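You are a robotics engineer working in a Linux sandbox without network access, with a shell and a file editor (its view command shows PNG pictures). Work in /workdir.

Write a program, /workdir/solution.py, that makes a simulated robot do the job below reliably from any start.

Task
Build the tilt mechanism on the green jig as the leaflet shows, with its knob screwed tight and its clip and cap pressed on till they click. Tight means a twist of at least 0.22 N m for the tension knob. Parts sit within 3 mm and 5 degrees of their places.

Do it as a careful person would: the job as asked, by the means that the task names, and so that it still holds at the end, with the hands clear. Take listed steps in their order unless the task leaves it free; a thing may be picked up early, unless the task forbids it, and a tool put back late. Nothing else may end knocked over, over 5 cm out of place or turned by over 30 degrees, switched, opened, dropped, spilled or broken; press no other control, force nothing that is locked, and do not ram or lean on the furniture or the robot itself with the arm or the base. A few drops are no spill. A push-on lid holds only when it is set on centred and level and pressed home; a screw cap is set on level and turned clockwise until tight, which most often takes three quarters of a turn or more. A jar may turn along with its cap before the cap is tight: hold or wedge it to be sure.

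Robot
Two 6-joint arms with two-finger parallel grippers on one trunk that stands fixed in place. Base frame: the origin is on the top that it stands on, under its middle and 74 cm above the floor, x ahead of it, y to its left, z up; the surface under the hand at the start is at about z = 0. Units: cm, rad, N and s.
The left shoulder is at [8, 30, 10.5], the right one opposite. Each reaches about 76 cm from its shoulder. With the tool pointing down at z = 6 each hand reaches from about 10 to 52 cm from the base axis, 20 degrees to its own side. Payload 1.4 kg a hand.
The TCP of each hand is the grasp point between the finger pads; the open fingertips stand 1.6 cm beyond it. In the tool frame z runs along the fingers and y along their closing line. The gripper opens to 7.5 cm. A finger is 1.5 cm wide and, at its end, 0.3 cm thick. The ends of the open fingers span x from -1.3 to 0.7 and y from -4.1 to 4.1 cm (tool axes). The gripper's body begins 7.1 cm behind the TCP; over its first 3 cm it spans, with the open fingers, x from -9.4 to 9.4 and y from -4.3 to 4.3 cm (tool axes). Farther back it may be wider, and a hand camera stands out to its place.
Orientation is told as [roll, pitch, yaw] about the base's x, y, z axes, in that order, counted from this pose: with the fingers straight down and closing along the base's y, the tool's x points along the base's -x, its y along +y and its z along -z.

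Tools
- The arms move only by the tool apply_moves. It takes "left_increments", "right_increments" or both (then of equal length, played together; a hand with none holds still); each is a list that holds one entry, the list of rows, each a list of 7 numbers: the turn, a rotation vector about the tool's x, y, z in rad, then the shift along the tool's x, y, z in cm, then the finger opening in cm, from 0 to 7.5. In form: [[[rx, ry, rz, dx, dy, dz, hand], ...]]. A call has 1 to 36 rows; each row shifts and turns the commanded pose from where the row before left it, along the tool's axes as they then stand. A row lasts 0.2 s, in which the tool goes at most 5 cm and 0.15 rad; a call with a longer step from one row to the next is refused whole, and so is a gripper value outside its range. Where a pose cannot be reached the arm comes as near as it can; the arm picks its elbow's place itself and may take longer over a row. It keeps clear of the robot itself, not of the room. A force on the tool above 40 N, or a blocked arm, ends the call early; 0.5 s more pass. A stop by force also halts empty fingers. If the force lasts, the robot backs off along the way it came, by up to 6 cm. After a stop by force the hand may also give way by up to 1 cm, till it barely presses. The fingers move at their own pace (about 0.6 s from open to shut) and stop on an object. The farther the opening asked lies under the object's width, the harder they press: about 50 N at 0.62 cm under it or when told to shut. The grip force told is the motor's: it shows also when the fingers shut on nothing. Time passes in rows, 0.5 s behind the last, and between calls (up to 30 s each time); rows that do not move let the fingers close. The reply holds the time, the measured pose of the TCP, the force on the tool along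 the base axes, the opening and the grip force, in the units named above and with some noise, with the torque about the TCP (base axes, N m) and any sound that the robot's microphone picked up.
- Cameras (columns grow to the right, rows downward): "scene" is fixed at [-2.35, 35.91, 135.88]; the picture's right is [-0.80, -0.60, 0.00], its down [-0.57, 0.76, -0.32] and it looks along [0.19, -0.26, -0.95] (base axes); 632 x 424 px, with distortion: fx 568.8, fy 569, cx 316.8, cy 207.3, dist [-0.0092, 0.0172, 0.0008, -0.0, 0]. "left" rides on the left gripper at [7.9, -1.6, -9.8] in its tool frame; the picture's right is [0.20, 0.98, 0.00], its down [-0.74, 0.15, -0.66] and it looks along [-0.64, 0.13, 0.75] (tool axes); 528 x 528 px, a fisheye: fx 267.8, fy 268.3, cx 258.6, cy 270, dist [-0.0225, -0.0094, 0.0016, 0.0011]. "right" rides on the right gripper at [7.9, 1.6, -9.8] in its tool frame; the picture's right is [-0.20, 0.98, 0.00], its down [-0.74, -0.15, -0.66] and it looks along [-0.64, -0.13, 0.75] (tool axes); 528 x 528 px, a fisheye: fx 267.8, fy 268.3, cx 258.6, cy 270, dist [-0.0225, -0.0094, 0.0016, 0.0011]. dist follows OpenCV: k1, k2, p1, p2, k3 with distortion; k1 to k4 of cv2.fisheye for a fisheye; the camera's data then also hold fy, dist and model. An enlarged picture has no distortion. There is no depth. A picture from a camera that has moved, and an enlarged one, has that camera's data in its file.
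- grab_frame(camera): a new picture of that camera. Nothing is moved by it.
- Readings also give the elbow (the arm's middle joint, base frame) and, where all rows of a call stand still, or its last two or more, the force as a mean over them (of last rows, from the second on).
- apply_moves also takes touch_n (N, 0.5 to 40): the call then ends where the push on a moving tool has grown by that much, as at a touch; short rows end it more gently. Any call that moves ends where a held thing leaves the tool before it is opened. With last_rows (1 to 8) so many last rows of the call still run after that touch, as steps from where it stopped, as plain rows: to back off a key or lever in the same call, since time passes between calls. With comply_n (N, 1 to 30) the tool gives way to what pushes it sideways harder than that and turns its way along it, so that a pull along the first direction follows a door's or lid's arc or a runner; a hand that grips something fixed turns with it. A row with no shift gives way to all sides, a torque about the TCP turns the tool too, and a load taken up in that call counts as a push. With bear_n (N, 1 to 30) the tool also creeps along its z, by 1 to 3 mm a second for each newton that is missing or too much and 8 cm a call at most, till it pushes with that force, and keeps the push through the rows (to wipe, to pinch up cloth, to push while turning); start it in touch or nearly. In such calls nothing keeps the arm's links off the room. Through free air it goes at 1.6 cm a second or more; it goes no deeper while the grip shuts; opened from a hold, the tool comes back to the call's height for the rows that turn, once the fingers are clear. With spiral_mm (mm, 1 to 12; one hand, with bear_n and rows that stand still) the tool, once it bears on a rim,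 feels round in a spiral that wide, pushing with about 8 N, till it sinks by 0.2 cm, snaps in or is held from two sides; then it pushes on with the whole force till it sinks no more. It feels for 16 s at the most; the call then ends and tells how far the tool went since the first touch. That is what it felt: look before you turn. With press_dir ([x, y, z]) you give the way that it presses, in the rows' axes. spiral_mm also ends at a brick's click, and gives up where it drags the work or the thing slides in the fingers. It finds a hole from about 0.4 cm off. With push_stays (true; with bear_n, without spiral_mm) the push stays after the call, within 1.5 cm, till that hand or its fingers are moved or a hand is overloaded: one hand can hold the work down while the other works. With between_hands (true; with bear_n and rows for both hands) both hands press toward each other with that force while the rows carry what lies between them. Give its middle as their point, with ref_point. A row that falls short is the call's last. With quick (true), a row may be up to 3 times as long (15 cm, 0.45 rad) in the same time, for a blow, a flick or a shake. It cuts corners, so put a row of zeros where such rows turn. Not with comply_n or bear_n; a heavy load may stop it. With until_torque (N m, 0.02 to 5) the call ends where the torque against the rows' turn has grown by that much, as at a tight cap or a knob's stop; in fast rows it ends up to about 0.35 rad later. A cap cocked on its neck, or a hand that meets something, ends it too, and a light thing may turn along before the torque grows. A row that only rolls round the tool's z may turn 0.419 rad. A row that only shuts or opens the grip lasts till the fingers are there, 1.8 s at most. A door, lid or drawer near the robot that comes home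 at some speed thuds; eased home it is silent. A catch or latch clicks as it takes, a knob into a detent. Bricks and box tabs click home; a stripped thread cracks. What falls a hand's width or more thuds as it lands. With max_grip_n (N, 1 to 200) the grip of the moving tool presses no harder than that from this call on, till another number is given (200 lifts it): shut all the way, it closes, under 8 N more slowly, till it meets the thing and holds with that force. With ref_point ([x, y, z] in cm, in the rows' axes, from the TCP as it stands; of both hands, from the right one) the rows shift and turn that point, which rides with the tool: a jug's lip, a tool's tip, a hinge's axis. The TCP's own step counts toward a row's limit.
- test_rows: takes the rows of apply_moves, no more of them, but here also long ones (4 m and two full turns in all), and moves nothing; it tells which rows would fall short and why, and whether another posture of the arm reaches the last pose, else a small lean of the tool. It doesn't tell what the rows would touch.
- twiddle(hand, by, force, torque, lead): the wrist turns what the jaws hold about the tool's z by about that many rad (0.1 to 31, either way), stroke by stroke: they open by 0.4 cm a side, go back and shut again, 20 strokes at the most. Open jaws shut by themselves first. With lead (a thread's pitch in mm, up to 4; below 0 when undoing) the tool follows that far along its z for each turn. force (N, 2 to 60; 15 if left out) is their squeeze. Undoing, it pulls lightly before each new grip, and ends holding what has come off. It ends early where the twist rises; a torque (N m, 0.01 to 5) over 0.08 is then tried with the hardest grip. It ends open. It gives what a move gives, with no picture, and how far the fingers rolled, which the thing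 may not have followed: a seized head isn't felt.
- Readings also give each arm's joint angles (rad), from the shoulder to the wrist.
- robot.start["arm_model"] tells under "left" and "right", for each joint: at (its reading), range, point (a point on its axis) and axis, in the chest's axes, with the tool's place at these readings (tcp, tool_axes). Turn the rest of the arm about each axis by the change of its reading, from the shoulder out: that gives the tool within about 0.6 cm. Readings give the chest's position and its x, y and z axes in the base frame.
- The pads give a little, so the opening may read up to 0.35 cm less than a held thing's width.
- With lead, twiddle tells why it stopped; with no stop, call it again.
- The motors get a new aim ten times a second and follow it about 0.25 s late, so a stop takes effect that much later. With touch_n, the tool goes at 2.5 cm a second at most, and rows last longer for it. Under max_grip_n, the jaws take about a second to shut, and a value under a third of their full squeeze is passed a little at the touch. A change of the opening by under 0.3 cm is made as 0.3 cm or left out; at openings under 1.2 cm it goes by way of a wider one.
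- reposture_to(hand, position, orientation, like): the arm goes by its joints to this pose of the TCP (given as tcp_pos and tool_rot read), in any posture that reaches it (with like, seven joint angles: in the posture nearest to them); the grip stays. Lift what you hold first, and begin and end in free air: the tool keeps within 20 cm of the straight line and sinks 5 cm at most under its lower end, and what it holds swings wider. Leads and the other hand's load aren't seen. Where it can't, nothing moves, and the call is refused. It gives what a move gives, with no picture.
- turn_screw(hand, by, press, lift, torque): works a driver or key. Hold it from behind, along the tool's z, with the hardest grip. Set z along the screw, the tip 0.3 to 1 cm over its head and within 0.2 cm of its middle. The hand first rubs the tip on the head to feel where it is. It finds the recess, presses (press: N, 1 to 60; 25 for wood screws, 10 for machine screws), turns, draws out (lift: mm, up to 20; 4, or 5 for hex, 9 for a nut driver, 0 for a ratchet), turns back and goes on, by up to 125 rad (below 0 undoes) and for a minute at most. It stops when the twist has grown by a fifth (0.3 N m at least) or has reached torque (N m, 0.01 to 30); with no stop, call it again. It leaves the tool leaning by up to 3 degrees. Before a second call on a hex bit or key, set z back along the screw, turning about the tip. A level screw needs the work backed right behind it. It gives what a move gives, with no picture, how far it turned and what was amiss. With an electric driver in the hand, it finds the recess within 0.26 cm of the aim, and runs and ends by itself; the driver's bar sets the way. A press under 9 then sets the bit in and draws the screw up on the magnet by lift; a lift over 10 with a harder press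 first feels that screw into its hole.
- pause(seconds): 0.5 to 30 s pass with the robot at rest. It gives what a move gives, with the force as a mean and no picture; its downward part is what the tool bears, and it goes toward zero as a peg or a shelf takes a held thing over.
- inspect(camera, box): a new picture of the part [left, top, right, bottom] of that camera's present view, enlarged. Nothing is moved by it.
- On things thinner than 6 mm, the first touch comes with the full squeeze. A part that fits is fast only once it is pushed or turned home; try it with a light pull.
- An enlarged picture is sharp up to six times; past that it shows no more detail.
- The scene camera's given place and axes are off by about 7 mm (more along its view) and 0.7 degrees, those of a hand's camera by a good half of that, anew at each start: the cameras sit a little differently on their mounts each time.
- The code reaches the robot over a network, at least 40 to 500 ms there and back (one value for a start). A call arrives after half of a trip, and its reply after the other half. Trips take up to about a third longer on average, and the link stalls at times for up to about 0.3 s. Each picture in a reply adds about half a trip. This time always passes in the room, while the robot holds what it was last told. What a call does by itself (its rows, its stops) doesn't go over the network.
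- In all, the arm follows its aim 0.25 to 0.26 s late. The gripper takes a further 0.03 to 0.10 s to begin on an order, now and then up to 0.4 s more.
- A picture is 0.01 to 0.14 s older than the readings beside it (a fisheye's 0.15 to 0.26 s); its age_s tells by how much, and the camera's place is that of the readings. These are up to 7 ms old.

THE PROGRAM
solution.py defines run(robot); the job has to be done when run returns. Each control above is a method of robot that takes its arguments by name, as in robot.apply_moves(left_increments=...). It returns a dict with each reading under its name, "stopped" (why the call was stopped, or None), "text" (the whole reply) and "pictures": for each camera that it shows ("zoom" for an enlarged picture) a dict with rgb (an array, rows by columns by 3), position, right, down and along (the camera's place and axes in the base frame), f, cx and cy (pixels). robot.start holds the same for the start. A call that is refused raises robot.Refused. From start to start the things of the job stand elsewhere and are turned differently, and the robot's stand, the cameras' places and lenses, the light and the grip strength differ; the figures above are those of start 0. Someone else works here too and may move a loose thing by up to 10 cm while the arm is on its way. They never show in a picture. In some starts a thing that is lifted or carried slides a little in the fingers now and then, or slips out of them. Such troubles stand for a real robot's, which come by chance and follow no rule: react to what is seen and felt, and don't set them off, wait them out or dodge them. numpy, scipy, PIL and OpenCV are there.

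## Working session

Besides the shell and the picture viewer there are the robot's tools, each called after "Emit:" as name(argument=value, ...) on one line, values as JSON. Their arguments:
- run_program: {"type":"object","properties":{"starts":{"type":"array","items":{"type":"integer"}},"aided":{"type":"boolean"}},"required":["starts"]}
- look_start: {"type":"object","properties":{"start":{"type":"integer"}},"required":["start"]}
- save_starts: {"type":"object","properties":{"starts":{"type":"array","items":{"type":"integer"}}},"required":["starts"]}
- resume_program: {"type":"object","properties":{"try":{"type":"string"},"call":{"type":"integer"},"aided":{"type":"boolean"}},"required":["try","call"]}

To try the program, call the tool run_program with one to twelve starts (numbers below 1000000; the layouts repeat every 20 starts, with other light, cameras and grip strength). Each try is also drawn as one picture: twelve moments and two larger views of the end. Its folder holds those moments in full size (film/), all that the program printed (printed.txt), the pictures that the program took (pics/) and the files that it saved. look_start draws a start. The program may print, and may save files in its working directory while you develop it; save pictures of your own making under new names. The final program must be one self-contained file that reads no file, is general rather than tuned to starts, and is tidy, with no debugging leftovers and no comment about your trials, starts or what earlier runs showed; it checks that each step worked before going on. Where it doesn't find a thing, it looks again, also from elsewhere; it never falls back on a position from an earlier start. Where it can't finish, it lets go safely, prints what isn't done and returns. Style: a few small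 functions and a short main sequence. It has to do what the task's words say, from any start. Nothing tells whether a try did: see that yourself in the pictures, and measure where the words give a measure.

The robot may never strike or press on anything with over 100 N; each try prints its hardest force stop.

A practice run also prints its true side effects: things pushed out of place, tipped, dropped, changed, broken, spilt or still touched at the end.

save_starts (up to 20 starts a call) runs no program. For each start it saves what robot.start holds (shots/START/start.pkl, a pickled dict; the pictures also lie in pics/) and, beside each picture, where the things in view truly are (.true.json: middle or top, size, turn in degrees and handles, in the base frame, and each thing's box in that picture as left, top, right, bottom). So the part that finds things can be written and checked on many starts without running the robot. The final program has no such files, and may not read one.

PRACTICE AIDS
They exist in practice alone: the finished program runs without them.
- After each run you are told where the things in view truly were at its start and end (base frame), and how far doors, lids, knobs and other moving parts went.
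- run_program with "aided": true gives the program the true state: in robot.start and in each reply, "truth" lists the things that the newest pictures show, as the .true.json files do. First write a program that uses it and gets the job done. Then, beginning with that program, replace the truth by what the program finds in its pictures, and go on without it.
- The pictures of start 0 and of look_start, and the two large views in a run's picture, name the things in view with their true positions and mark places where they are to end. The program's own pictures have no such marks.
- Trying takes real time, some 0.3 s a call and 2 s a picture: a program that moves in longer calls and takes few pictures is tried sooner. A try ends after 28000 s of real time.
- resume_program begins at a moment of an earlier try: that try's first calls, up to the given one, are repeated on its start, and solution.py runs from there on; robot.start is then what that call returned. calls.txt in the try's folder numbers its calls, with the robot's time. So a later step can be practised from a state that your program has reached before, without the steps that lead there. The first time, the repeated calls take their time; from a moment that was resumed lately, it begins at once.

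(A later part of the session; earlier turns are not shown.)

View /workdir/pics/a.png

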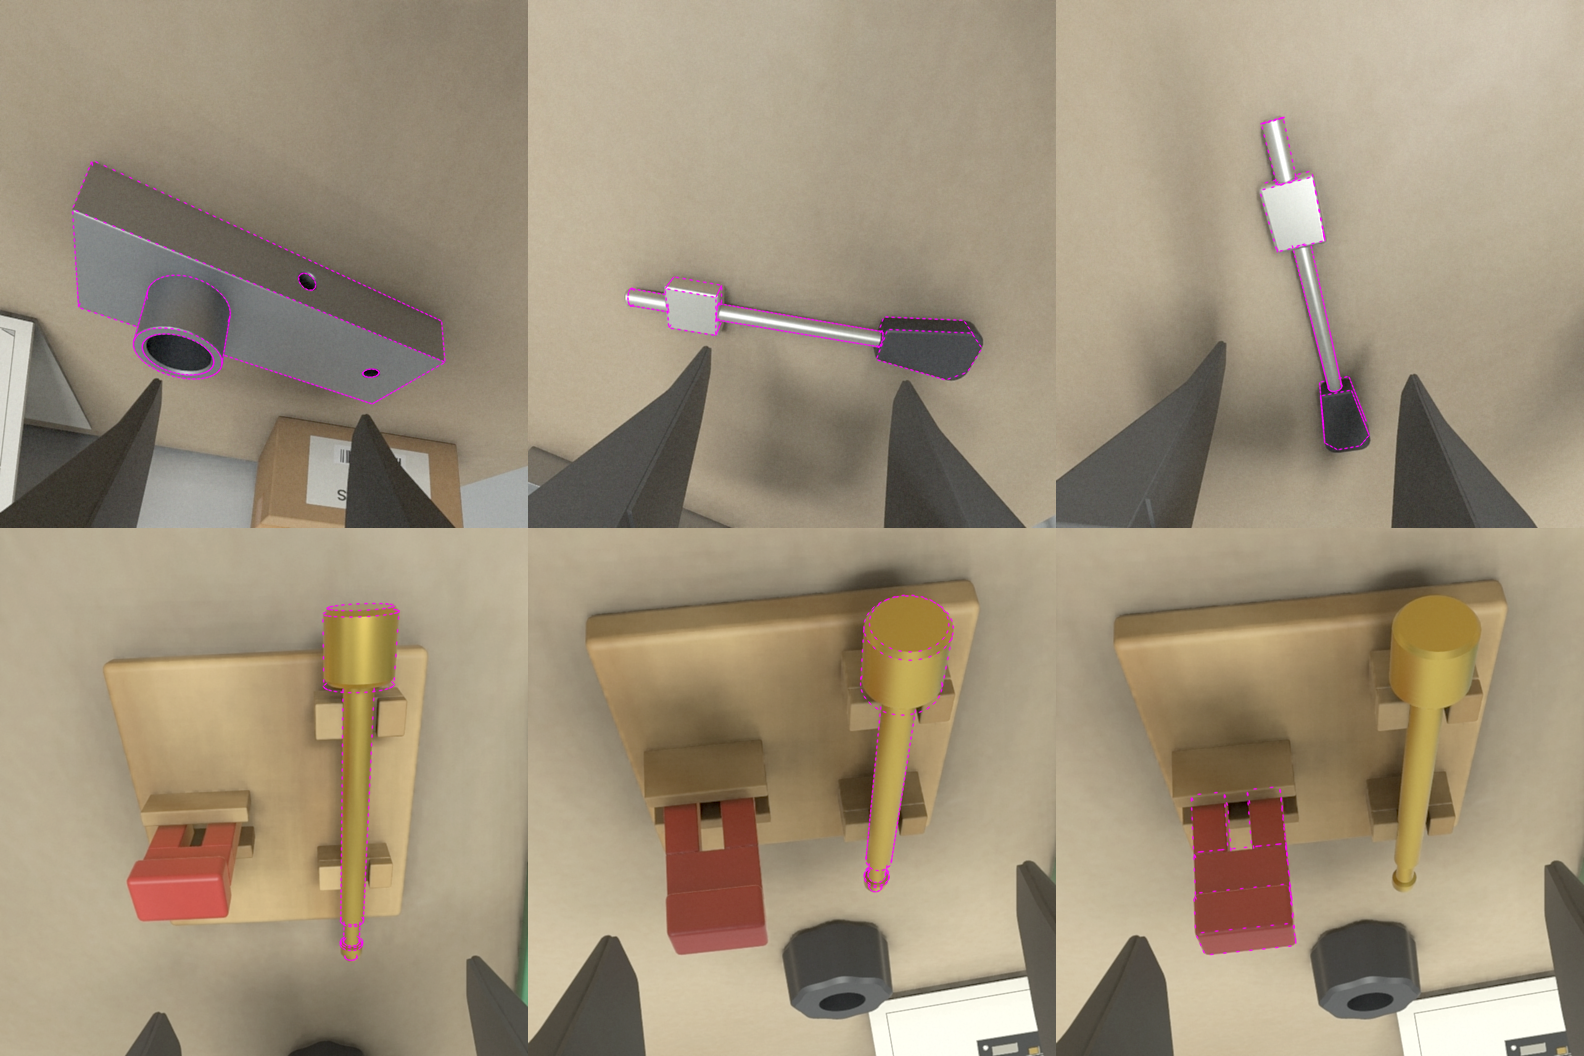

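```bash
cd /workdir; ls; ls dev; wc -l dev/*.py; cat dev/geo.py; cat dev/vis.py
```

```text
dev
pics
runs
shots
solution.py
start0
tools_montage.py
base.py
c5.pkl
c5b.pkl
c5c.pkl
cal7.pkl
dbg.py
e1.py
e2.py
e3.py
geo.py
kin.py
m1.py
m10.py
m2.py
m3.py
m4.py
m5.py
m6.py
m7.py
m8.py
m9.py
meas.py
mk.sh
pfit.py
tmpjig.py
view.py
vis.py
  110 dev/base.py
   11 dev/dbg.py
   24 dev/e1.py
   25 dev/e2.py
   27 dev/e3.py
   69 dev/geo.py
   50 dev/kin.py
   10 dev/m1.py
   43 dev/m10.py
   31 dev/m2.py
   21 dev/m3.py
   14 dev/m4.py
   30 dev/m5.py
   11 dev/m6.py
   39 dev/m7.py
   28 dev/m8.py
   22 dev/m9.py
  107 dev/meas.py
   44 dev/pfit.py
   14 dev/tmpjig.py
   16 dev/view.py
  270 dev/vis.py
 1016 total
"""Builds the chair tilt mechanism on the green jig, with both arms and model-based vision.

Lengths are in cm, angles in rad. A pose is a 4 x 4 matrix.
"""
import itertools

import cv2
import numpy as np
from scipy.optimize import least_squares
from scipy.spatial import ConvexHull
from scipy.spatial.transform import Rotation

inv = np.linalg.inv
norm = np.linalg.norm
X, Y, Z = np.eye(3)
DOWN = np.diag([-1.0, 1.0, -1.0])


# ---------------------------------------------------------------- poses

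def rot(vector):
    return cv2.Rodrigues(np.asarray(vector, float))[0]


def rotvec(matrix):
    return Rotation.from_matrix(matrix[:3, :3]).as_rotvec()


def pose(place=(0, 0, 0), axes=np.eye(3)):
    result = np.eye(4)
    result[:3, :3], result[:3, 3] = axes, place
    return result


def flat(place, yaw=0.0):
    return pose(place, rot(Z * yaw))


def carry(frame, points):
    return np.asarray(points, float) @ frame[:3, :3].T + frame[:3, 3]


def shifted(frame, shift):
    return pose(frame[:3, 3] + shift, frame[:3, :3])


def nudged(frame, step):
    """The pose turned by step[:3] about its own origin and shifted by step[3:], in base axes."""
    return pose(frame[:3, 3] + step[3:], rot(step[:3]) @ frame[:3, :3])


def gap(start, goal):
    """The step that nudges start into goal."""
    return np.r_[rotvec(goal[:3, :3] @ start[:3, :3].T), goal[:3, 3] - start[:3, 3]]


def heading(frame):
    return np.arctan2(frame[1, 0] - frame[0, 1], frame[0, 0] + frame[1, 1])


def wrap(angle, period=2 * np.pi):
    return (angle + period / 2) % period - period / 2


def hand_pose(place, yaw=0.0, lean=0.0):
    """A tool pose whose fingers point down, leaning ahead about their closing line."""
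    return pose(place, rot(Z * yaw) @ rot(-Y * lean) @ DOWN)


# ---------------------------------------------------------------- shapes

class Shape:
    """Edges to be matched in pictures, and convex solids that hide them."""

    def __init__(self):
        self.marks = np.zeros((0, 9))
        self.tubes, self.solids, self.corners = [], [], np.zeros((0, 3))

    def line(self, start, end, tint=(0, 0, 0), pitch=0.3):
        """A straight edge. tint is the colour step from its right to its left, seen from above."""
        self.marks = np.vstack([self.marks, line_marks(start, end, pitch, tint)])
        return self

    def loop(self, points, tint=(0, 0, 0), pitch=0.3):
        for start, end in zip(points, np.roll(points, -1, axis=0)):
            self.line(start, end, tint, pitch)
        return self

    def ring(self, middle, radius, axis=Z, tint=(0, 0, 0)):
        count = int(np.clip(radius * 32, 10, 48))
        spokes = circle(axis, count)
        marks = np.c_[middle + radius * spokes, np.cross(axis, spokes), np.tile(tint, (count, 1))]
        self.marks = np.vstack([self.marks, marks])
        return self

    def solid(self, points):
        self.solids.append(np.unique(ConvexHull(points).equations.round(6), axis=0))
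        self.corners = np.vstack([self.corners, points])
        return self

    def block(self, xs, ys, zs):
        return self.solid(np.array(list(itertools.product(xs, ys, zs)), float))

    def prism(self, outline, low, high, uprights=True):
        """An upright convex prism with all its edges."""
        bottom, top = (np.c_[outline, np.full(len(outline), z)] for z in (low, high))
        for start, end in zip(bottom, top) if uprights else ():
            self.line(start, end)
        return self.loop(bottom).loop(top).solid(np.vstack([bottom, top]))

    def round(self, profile, axis=Z, middle=(0, 0, 0)):
        """A convex body of revolution; profile lists (radius, height) from one end to the other."""
        stations = [(radius, middle + axis * height) for radius, height in profile]
        for radius, place in stations:
            self.ring(place, radius, axis)
        for (radius, start), (next_radius, end) in zip(stations, stations[1:]):
            if abs(radius - next_radius) < 0.01:
                self.tubes.append((start, end, radius))
        return self.solid(np.vstack([place + radius * circle(axis, 16) for radius, place in stations]))

    def edges(self, eye):
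        """The marks, with the outlines of the round bodies as they are seen from eye."""
        marks = [self.marks]
        for start, end, radius in self.tubes:
            axis = (end - start) / norm(end - start)
            toward = eye - start - axis * (axis @ (eye - start))
            share = min(radius / norm(toward), 0.99)
            toward /= norm(toward)
            for side in (-1, 1):
                out = radius * (share * toward + side * np.sqrt(1 - share ** 2) * np.cross(axis, toward))
                marks.append(line_marks(start + out, end + out, 0.2))
        return np.vstack(marks)

    def hides(self, eye, points, margin):
        """Which points lie behind a solid that is grown by margin."""
        hidden = np.zeros(len(points), bool)
        for faces in self.solids:
            outside = points @ faces[:, :3].T + faces[:, 3] - margin
            rate = (eye - points) @ faces[:, :3].T
            rate[np.abs(rate) < 1e-9] = 1e-9
            cross = -outside / rate
            enter = np.where(rate < 0, cross, 0).max(axis=1, initial=0)
            leave = np.where(rate > 0, cross, 1).min(axis=1, initial=1)
            hidden |= enter < leave
        return hidden


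def circle(axis, count):
    first = np.cross(axis, Y if abs(axis[1]) < 0.9 else X)
    angles = (np.arange(count)[:, None] + 0.5) * 2 * np.pi / count
    return np.cos(angles) * first + np.sin(angles) * np.cross(axis, first)


def line_marks(start, end, pitch, tint=(0, 0, 0)):
    along = np.subtract(end, start, dtype=float)
    count = max(1, int(norm(along) / pitch))
    places = start + along * (np.arange(count)[:, None] + 0.5) / count
    return np.c_[places, np.tile(np.r_[along / norm(along), tint], (count, 1))]


def rectangle(x, y, half_x, half_y, z=None):
    corners = np.array([(1, -1), (1, 1), (-1, 1), (-1, -1)]) * (half_x, half_y) + (x, y)
    return corners if z is None else np.c_[corners, np.full(4, z)]


# ---------------------------------------------------------------- pictures

class Picture:
    """One picture with its camera, placed where the robot reads it to be."""

    def __init__(self, data, blockers=()):
        self.data, self.blockers = data, list(blockers)
        left, _, right = np.linalg.svd(np.array([data["right"], data["down"], data["along"]]).T)
        self.pose = pose(data["position"], left @ right)
        self.focal = np.array([data["f"], data.get("fy", data["f"])])
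        self.middle = np.array([data["cx"], data["cy"]])
        self.size = np.array(data["rgb"].shape[1::-1])
        self.tone = cv2.GaussianBlur(np.log(data["rgb"].astype(np.float32) + 16), (0, 0), 0.8)

    def pixels(self, points):
        local = (np.reshape(points, (-1, 3)) - self.pose[:3, 3]) @ self.pose[:3, :3]
        return lens_pixels(self.data, local)

    def shows(self, pixels, border=3):
        inside = ((pixels > border) & (pixels < self.size - 1 - border)).all(axis=-1)
        if self.data.get("model") == "fisheye":
            inside &= norm(pixels - self.size / 2, axis=-1) < 0.535 * self.size[0] - border
        return inside

    def scale(self, point):
        """Pixels to the cm at this point."""
        ray = point - self.pose[:3, 3]
        depth = norm(ray) if self.data.get("model") == "fisheye" else ray @ self.pose[:3, 2]
        return self.focal[0] / max(depth, 1.0)

    def outline(self, shape, frame, blockers=()):
        """The shape's visible marks, their pixels and their normals in the picture."""
        eye = carry(inv(frame), self.pose[:3, 3])
        marks = shape.edges(eye)
        marks = marks[~shape.hides(eye, marks[:, :3], -0.045)]
        points = carry(frame, marks[:, :3])
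        pixels = self.pixels(points)
        along = self.pixels(points + 0.02 * marks[:, 3:6] @ frame[:3, :3].T) - pixels
        length = norm(along, axis=1)
        good = self.shows(pixels) & (length > 0.005 * self.scale(frame[:3, 3]))
        for other, place in self.blockers + list(blockers):
            back = inv(place)
            good &= ~other.hides(carry(back, self.pose[:3, 3]), carry(back, points), 0.03)
        normals = np.c_[along[:, 1], -along[:, 0]] / np.maximum(length, 1e-9)[:, None]
        return marks[good], pixels[good], normals[good]

    def find_edges(self, pixels, normals, tints, reach):
        """Offset and strength of the best edge within reach of each pixel, along its normal."""
        step = max(0.5, reach / 12)
        offsets = np.arange(-reach - 3 * step, reach + 3.01 * step, step)
        across = pixels[:, None] + offsets[None, :, None] * normals[:, None]
        along = np.c_[-normals[:, 1], normals[:, 0]][:, None]
        profile = sum(sample(self.tone, across + side * along) for side in (-2, 0, 2)) / 3
        change, offsets = profile[:, 3:] - profile[:, :-3], (offsets[3:] + offsets[:-3]) / 2
        strength = np.where(tints.any(axis=1)[:, None], np.einsum("nsc,nc->ns", change, tints), norm(change, axis=2))
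        before, here, after = strength[:, :-2], strength[:, 1:-1], strength[:, 2:]
        peak = np.where((here > before) & (here >= after), np.maximum(here, 0), 0)
        rows = np.arange(len(pixels))
        best = np.argmax(np.sqrt(peak) * np.exp(-(offsets[1:-1] / reach) ** 2), axis=1)
        before, here, after = before[rows, best], here[rows, best], after[rows, best]
        fine = np.clip(0.5 * (before - after) / np.minimum(before - 2 * here + after, -1e-6), -0.5, 0.5)
        return offsets[1:-1][best] + fine * step, peak[rows, best]


def lens_pixels(lens, local):
    """Pixels of points that are given in the camera's axes."""
    k = lens.get("dist", np.zeros(5))
    if lens.get("model") == "fisheye":
        radius = norm(local[:, :2], axis=1) + 1e-9
        angle = np.arctan2(radius, local[:, 2])
        stretch = angle * np.polyval([k[3], k[2], k[1], k[0], 1], np.minimum(angle, 1.3) ** 2) / radius
        plane = local[:, :2] * stretch[:, None]
    else:
        plane = local[:, :2] / np.maximum(local[:, 2:], 0.01)
        square = np.minimum((plane ** 2).sum(axis=1, keepdims=True), 1.0)
        plane = plane * (1 + k[0] * square + k[1] * square ** 2) + 2 * plane * (plane @ [[k[3]], [k[2]]]) \
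            + square * [k[3], k[2]]
    return plane * [lens["f"], lens.get("fy", lens["f"])] + [lens["cx"], lens["cy"]]


def sample(image, pixels):
    return cv2.remap(image, pixels.astype(np.float32), None, cv2.INTER_LINEAR, borderMode=cv2.BORDER_REPLICATE)


# ---------------------------------------------------------------- fitting shapes to pictures

class Fit:
    """A fitted pose, the share of the visible marks that lie on edges, and the pose's covariance."""

    def __init__(self, frame, share=0.0, count=0, covariance=np.eye(6)):
        self.pose, self.share, self.count, self.covariance = frame, share, count, covariance


def refine(shape, pictures, frame, spread, reaches, blockers=(), anchor=None):
    """Moves the shape's edges onto the pictures' edges; spread is the pose's uncertainty about anchor."""
    anchor = frame if anchor is None else anchor
    spread = np.asarray(spread, float)
    prior = np.diag(spread ** -2.0) if spread.ndim == 1 else inv(spread)
    for reach in reaches:
        matches = []
        for picture in pictures:
            marks, pixels, normals = picture.outline(shape, frame, blockers)
            if len(marks):
                window = max(2.0, reach * picture.scale(frame[:3, 3]))
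                offsets, strength = picture.find_edges(pixels, normals, marks[:, 6:], window)
                weight = np.clip((strength - 0.015) / 0.06, 0, 1)
                matches.append((picture, marks[:, :3], pixels + offsets[:, None] * normals, normals, weight, window))
        if not matches:
            return Fit(frame)
        for _ in range(3):
            normal, pull, hits = prior.copy(), -prior @ gap(anchor, frame), []
            for picture, points, targets, normals, weight, window in matches:
                def misses(step):
                    return ((picture.pixels(carry(nudged(frame, step), points)) - targets) * normals).sum(axis=1)
                miss = misses(np.zeros(6))
                slopes = np.array([(misses(step) - miss) / 1e-4 for step in 1e-4 * np.eye(6)]).T
                slack = max(0.6, 0.3 * window)
                trust = weight / (1 + (miss / slack) ** 2) ** 2 / (3 * slack) ** 2
                normal += slopes.T @ (slopes * trust[:, None])
                pull -= slopes.T @ (miss * trust)
                hits.append(weight * (np.abs(miss) < max(1.0, 0.025 * picture.scale(frame[:3, 3]))))
            frame = nudged(frame, np.linalg.solve(normal, pull))
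    hits = np.concatenate(hits)
    return Fit(frame, hits.mean(), hits.sum(), inv(normal))


def slide(shape, picture, frames, reach, blockers=(), keep=3):
    """Slides each pose's outline over the picture by up to reach; the best matches, best first."""
    place = frames[0][:3, 3]
    shrink = min(1.0, max(12.0, 25.0 / reach) / picture.scale(place))
    tone = cv2.resize(picture.tone, None, fx=shrink, fy=shrink, interpolation=cv2.INTER_AREA)
    span = int(reach * picture.scale(place) * shrink) + 1
    maps = np.pad(edge_maps(tone), ((0, 0), (span + 1,) * 2, (span + 1,) * 2))
    found = []
    for frame in frames:
        marks, pixels, normals = picture.outline(shape, frame, blockers)
        if len(marks) < 10:
            continue
        votes = np.zeros((2 * span + 1,) * 2, np.float32)
        cells = np.round((pixels + 0.5) * shrink + 0.5).astype(int)
        for (column, row), way in zip(cells, way_index(normals)):
            votes += maps[way, row:row + 2 * span + 1, column:column + 2 * span + 1]
        row, column = np.unravel_index(np.argmax(votes), votes.shape)
        shift = np.array([column - span, row - span]) / shrink
        found.append((votes.max() / len(marks), dragged(picture, frame, carry(frame, marks[:, :3].mean(axis=0)), shift)))
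    return [frame for _, frame in sorted(found, key=lambda item: -item[0])[:keep]]


def dragged(picture, frame, point, shift):
    """The pose moved across the line of sight so that point shifts by these pixels."""
    ray = point - picture.pose[:3, 3]
    goal, move = picture.pixels(point)[0] + shift, np.zeros(3)
    for _ in range(3):
        here = picture.pixels(point + move)[0]
        slopes = (picture.pixels(point + move + 0.01 * np.eye(3)) - here).T / 0.01
        move += np.linalg.solve(np.vstack([slopes, ray]), np.r_[goal - here, 0])
    return shifted(frame, move)


def edge_maps(tone):
    """For each of eight directions, how clearly an edge runs across it, from 0 to 1."""
    across, down = (cv2.Sobel(tone, cv2.CV_32F, *order) / 8 for order in ((1, 0), (0, 1)))
    total = np.sqrt((across ** 2 + down ** 2).sum(axis=2)) + 1e-6
    maps = []
    for angle in np.arange(8) * np.pi / 8:
        part = norm(across * np.cos(angle) + down * np.sin(angle), axis=2)
        maps.append(part / (part + 0.05) * (part / total) ** 6)
    return np.array([cv2.GaussianBlur(one, (0, 0), 0.6) for one in maps], np.float32)


def way_index(normals):
    return np.round(np.arctan2(normals[:, 1], normals[:, 0]) * 8 / np.pi).astype(int) % 8
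```

```bash
cd /workdir; cat dev/base.py; cat dev/tmpjig.py; cat dev/dbg.py; cat dev/view.py; cat dev/mk.sh
```

```text
import numpy as np, cv2, pickle, time
from scipy.spatial.transform import Rotation
DOWN=np.diag([-1.,1,-1])
def rot(v):
    return cv2.Rodrigues(np.asarray(v,float))[0]
def rotvec(R): return Rotation.from_matrix(R).as_rotvec()
def pose(R=None,p=(0,0,0)):
    T=np.eye(4); T[:3,3]=p
    if R is not None: T[:3,:3]=R
    return T
inv=np.linalg.inv
def apply(T,P): return np.asarray(P,float)@T[:3,:3].T+T[:3,3]
def tool(p,yaw=0,pitch=0,roll=0): return pose(rot([0,0,yaw])@rot([0,-pitch,0])@rot([roll,0,0])@DOWN,p)
def cam_pose(pic):
    R=np.array([pic['right'],pic['down'],pic['along']]).T
    u,_,vt=np.linalg.svd(R); return pose(u@vt,pic['position'])
def project(pic,P):
    P=np.atleast_2d(P); m=pic.get('model')
    if m=='fisheye':
        r=np.hypot(P[:,0],P[:,1])+1e-9; t=np.arctan2(r,P[:,2]); k=pic['dist']
        xy=P[:,:2]*(t*(1+k[0]*t**2+k[1]*t**4+k[2]*t**6+k[3]*t**8)/r)[:,None]
    else:
        xy=P[:,:2]/np.maximum(P[:,2:],1e-3)
        if m=='radial':
            k1,k2,p1,p2,k3=pic['dist']; x,y=xy.T; r2=x*x+y*y; g=1+k1*r2+k2*r2**2+k3*r2**3
            xy=np.c_[x*g+2*p1*x*y+p2*(r2+2*x*x),y*g+p1*(r2+2*y*y)+2*p2*x*y]
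    return xy*[pic['f'],pic.get('fy',pic['f'])]+[pic['cx'],pic['cy']]
class Arm:
    def __init__(s,robot,h):
        s.robot=robot; s.h=h; st=robot.start
        m=ARM[h] if 'arm_model' not in st else st['arm_model'][h]; idx=[0,1,3,4,5,6]
        s.at=np.array(m['at'])[idx]; s.lim=np.array(m['range'])[idx]
        c=np.array([0,0,10.5])
        s.pt=np.array(m['point'])[idx]+c; s.ax=np.array(m['axis'])[idx]
        s.ax/=np.linalg.norm(s.ax,axis=1)[:,None]
        u,_,vt=np.linalg.svd(np.array(m['tool_axes']).T)
        s.T0=pose(u@vt,np.array(m['tcp'])+c)
        s.read(st); s.grip=7.5; s.raw=st['pictures'].get(h)
    def read(s,r):
        h=s.h; s.r=r
        s.T=pose(Rotation.from_euler('xyz',r[h+'_tool_rot']).as_matrix()@DOWN,r[h+'_tcp_pos'])
        s.q=np.array(r[h+'_joint angles'])[[0,1,3,4,5,6]]; s.F=np.array(r[h+'_ft_force']); s.w=r[h+'_grip_width']
    def fk(s,q):
        T=np.eye(4); P=[];A=[]
        for i in range(6):
            P.append(apply(T,s.pt[i])); A.append(T[:3,:3]@s.ax[i])
            Ri=rot(s.ax[i]*(q[i]-s.at[i])); T=T@pose(Ri,s.pt[i]-Ri@s.pt[i])
        T=T@s.T0; P=np.array(P);A=np.array(A)
        return T,np.vstack([np.cross(A,T[:3,3]-P).T,A.T])
    def ik(s,T,q=None):
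        q=s.at.copy() if q is None else q.copy()
        for i in range(60):
            TT,J=s.fk(q)
            e=np.r_[T[:3,3]-TT[:3,3],20*rotvec(T[:3,:3]@TT[:3,:3].T)]
            if np.linalg.norm(e)<1e-3: return q,np.minimum(q-s.lim[:,0],s.lim[:,1]-q).min()
            J[3:]*=20
            dq=np.linalg.solve(J.T@J+1.0*np.eye(6),J.T@e); q+=dq*min(1,0.4/np.abs(dq).max())
        return q,-1
    def rows(s,Ts,T=None):
        T=s.T if T is None else T; out=[]
        for N in Ts:
            D=inv(T)@N; out.append([*rotvec(D[:3,:3]),*D[:3,3],s.grip]); T=N
        return [[float(v) for v in r] for r in out]
    def send(s,rows,**kw):
        for i in range(0,len(rows),36):
            r=s.robot.apply_moves(**{s.h+'_increments':[rows[i:i+36]]},**kw); s.read(r)
            if r['stopped']: print('STOP',r['stopped']); break
            if 'out of reach' in r['text']: print([l for l in r['text'].split('\n') if 'reach' in l])
        return r
    def joint_to(s,T):
        q,m=s.ik(T,s.q)
        if m<0: print('unreachable',s.h,T[:3,3],m); return False
        q0=s.ik(s.T,s.q)[0]
        n=1
        while True:
            Ts=[s.fk(q0+(q-q0)*k/n)[0] for k in range(1,n+1)]
            rows=np.array(s.rows(Ts))
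            if np.linalg.norm(rows[:,:3],axis=1).max()<0.13 and np.linalg.norm(rows[:,3:6],axis=1).max()<3.5: break
            n+=1
        s.send(rows.tolist()); return True
    def line_to(s,T,step=2.0,**kw):
        d=T[:3,3]-s.T[:3,3]; w=rotvec(T[:3,:3]@s.T[:3,:3].T)
        n=int(max(np.linalg.norm(d)/step,np.linalg.norm(w)/0.12))+1
        return s.send(s.rows([pose(rot(w*k/n)@s.T[:3,:3],s.T[:3,3]+d*k/n) for k in range(1,n+1)]),**kw)
    def fingers(s,w,**kw):
        s.grip=w; return s.send([[0,0,0,0,0,0,w]],**kw)
    def camT(s):
        st=s.robot.start
        return s.T@MOUNT[s.h]
def mount(sg):
    al=np.array([-0.6435,0.1310*sg,0.7541]); ri=np.array([0.2030*sg,0.9792,0.0]); ri-=al*(al@ri); al/=np.linalg.norm(al); ri/=np.linalg.norm(ri)
    return pose(np.array([ri,np.cross(al,ri),al]).T,[7.9,-1.6*sg,-9.8])
MOUNT={'left':mount(1),'right':mount(-1)}
FISH=dict(f=267.8,fy=268.3,cx=258.6,cy=270.0,dist=[-0.0225,-0.0094,0.0016,0.0011],model='fisheye')
LOG=[]
def snap(robot,arm,tag,box=None,cam=None):
    cam=cam or arm.h
    if box is None: p=robot.grab_frame(camera=cam)['pictures'][cam]
    else: p=robot.inspect(camera=cam,box=[int(round(b)) for b in box])['pictures']['zoom']
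    LOG.append(dict(tag=tag,cam=cam,pic=p,T=arm.T.copy(),q=arm.q.copy(),w=arm.w,F=arm.F.copy(),h=arm.h))
    return p
def zoom(robot,arm,tag,P,rad,pic=None):
    """zoom about world point"""
    C=cam_pose(pic) if pic is not None else arm.camT()
    Pc=apply(inv(C),P); uv=project(FISH,Pc)[0]; r=max(22,268*rad/np.linalg.norm(Pc))
    uv=np.clip(uv,r,528-r)
    return snap(robot,arm,tag,[uv[0]-r,uv[1]-r,uv[0]+r,uv[1]+r])
def save(name='log.pkl'): pickle.dump(LOG,open(name,'wb'))
def truth(r,name):
    return [t for t in r['truth'] if t['name']==name][0]
def make_jig():
    green, white = np.array([-0.8, 1.2, -0.4]), np.full(3, 0.58)
    jig = Shape().block((-8.98, 8.98), (-11.98, 11.98), (0.06, 0.95)).block((-7.6, 7.6), (-10.2, 10.2), (0.9, 1.3))
    for z in (0.09, 0.93):
        jig.loop(rectangle(0, 0, 9.0, 11.98, z), green, 0.5)
    for z in (1.0, 1.3):
        jig.loop(rectangle(0, 0, 7.6, 10.2, z), -green, 0.5)
    jig.loop(rectangle(-5.2, -5.5, 0.815, 2.216, 1.32), white, 0.2)
    for x, y in rectangle(0, 0, 6.0, 8.8):
        jig.ring((x, y, 2.1), 0.2, tint=white)
    jig.ring((0, -6.2, 2.8), 1.11, tint=white)
    jig.round([(0.395, 2.8), (0.395, 12.0), (0.3, 12.1)], middle=(0, -6.2, 0))
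    return jig
JIG=make_jig()
from view import *
def over(pic,items,g=0.7,k=1,blockers=()):
    im=cv2.resize(gam(pic.data['rgb'],g),None,fx=k,fy=k,interpolation=cv2.INTER_CUBIC)
    for j,(shape,T) in enumerate(items):
        m,uv,n=pic.outline(shape,T,blockers); uv=(uv+.5)*k-.5
        for p,q in zip(uv,n):
            t=np.array([-q[1],q[0]])*1.5; cv2.line(im,tuple(((p-t)*16).astype(int)),tuple(((p+t)*16).astype(int)),[(255,0,255),(0,255,255),(255,255,0)][j%3],1,cv2.LINE_AA,4)
    return im
np.set_printoptions(precision=2,suppress=True,linewidth=200)
def logs(run,name='log.pkl'):
    return {int(f.split('start')[1].split('/')[0].split('_')[0]):pickle.load(open(f,'rb')) for f in sorted(glob.glob(f'/workdir/runs/{int(run):03d}_*/{name}'))}
import pickle,sys,cv2,numpy as np,re,glob
def load(run,name='log.pkl'):
    return pickle.load(open(glob.glob(f'/workdir/runs/{int(run):03d}_*/**/{name}',recursive=True)[0],'rb'))
def montage(ims,out,cols=3,size=528,tags=None):
    o=[]
    for i,im in enumerate(ims):
        h,w=im.shape[:2]; k=size/max(h,w); im=cv2.resize(im,None,fx=k,fy=k,interpolation=cv2.INTER_AREA if k<1 else cv2.INTER_CUBIC)
        c=np.zeros((size,size,3),np.uint8); c[:im.shape[0],:im.shape[1]]=im[:size,:size]
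        if tags: cv2.putText(c,tags[i],(4,16),0,0.5,(255,0,255),1,cv2.LINE_AA)
        o.append(c)
    while len(o)%cols: o.append(np.zeros_like(o[0]))
    cv2.imwrite(out,np.vstack([np.hstack(o[i:i+cols]) for i in range(0,len(o),cols)])[:,:,::-1])
def gam(im,g=0.6): return (255*(im/255.)**g).astype(np.uint8)
if __name__=='__main__':
    L=load(sys.argv[1]); S=[e for e in L if re.search(sys.argv[2],e['tag'])]
    montage([gam(e['pic']['rgb'],0.7) for e in S],'/workdir/pics/a.png',int(sys.argv[3]) if len(sys.argv)>3 else 3,int(sys.argv[4]) if len(sys.argv)>4 else 528,[e['tag'] for e in S])
#!/bin/bash
cat "$@" > /workdir/solution.py
```

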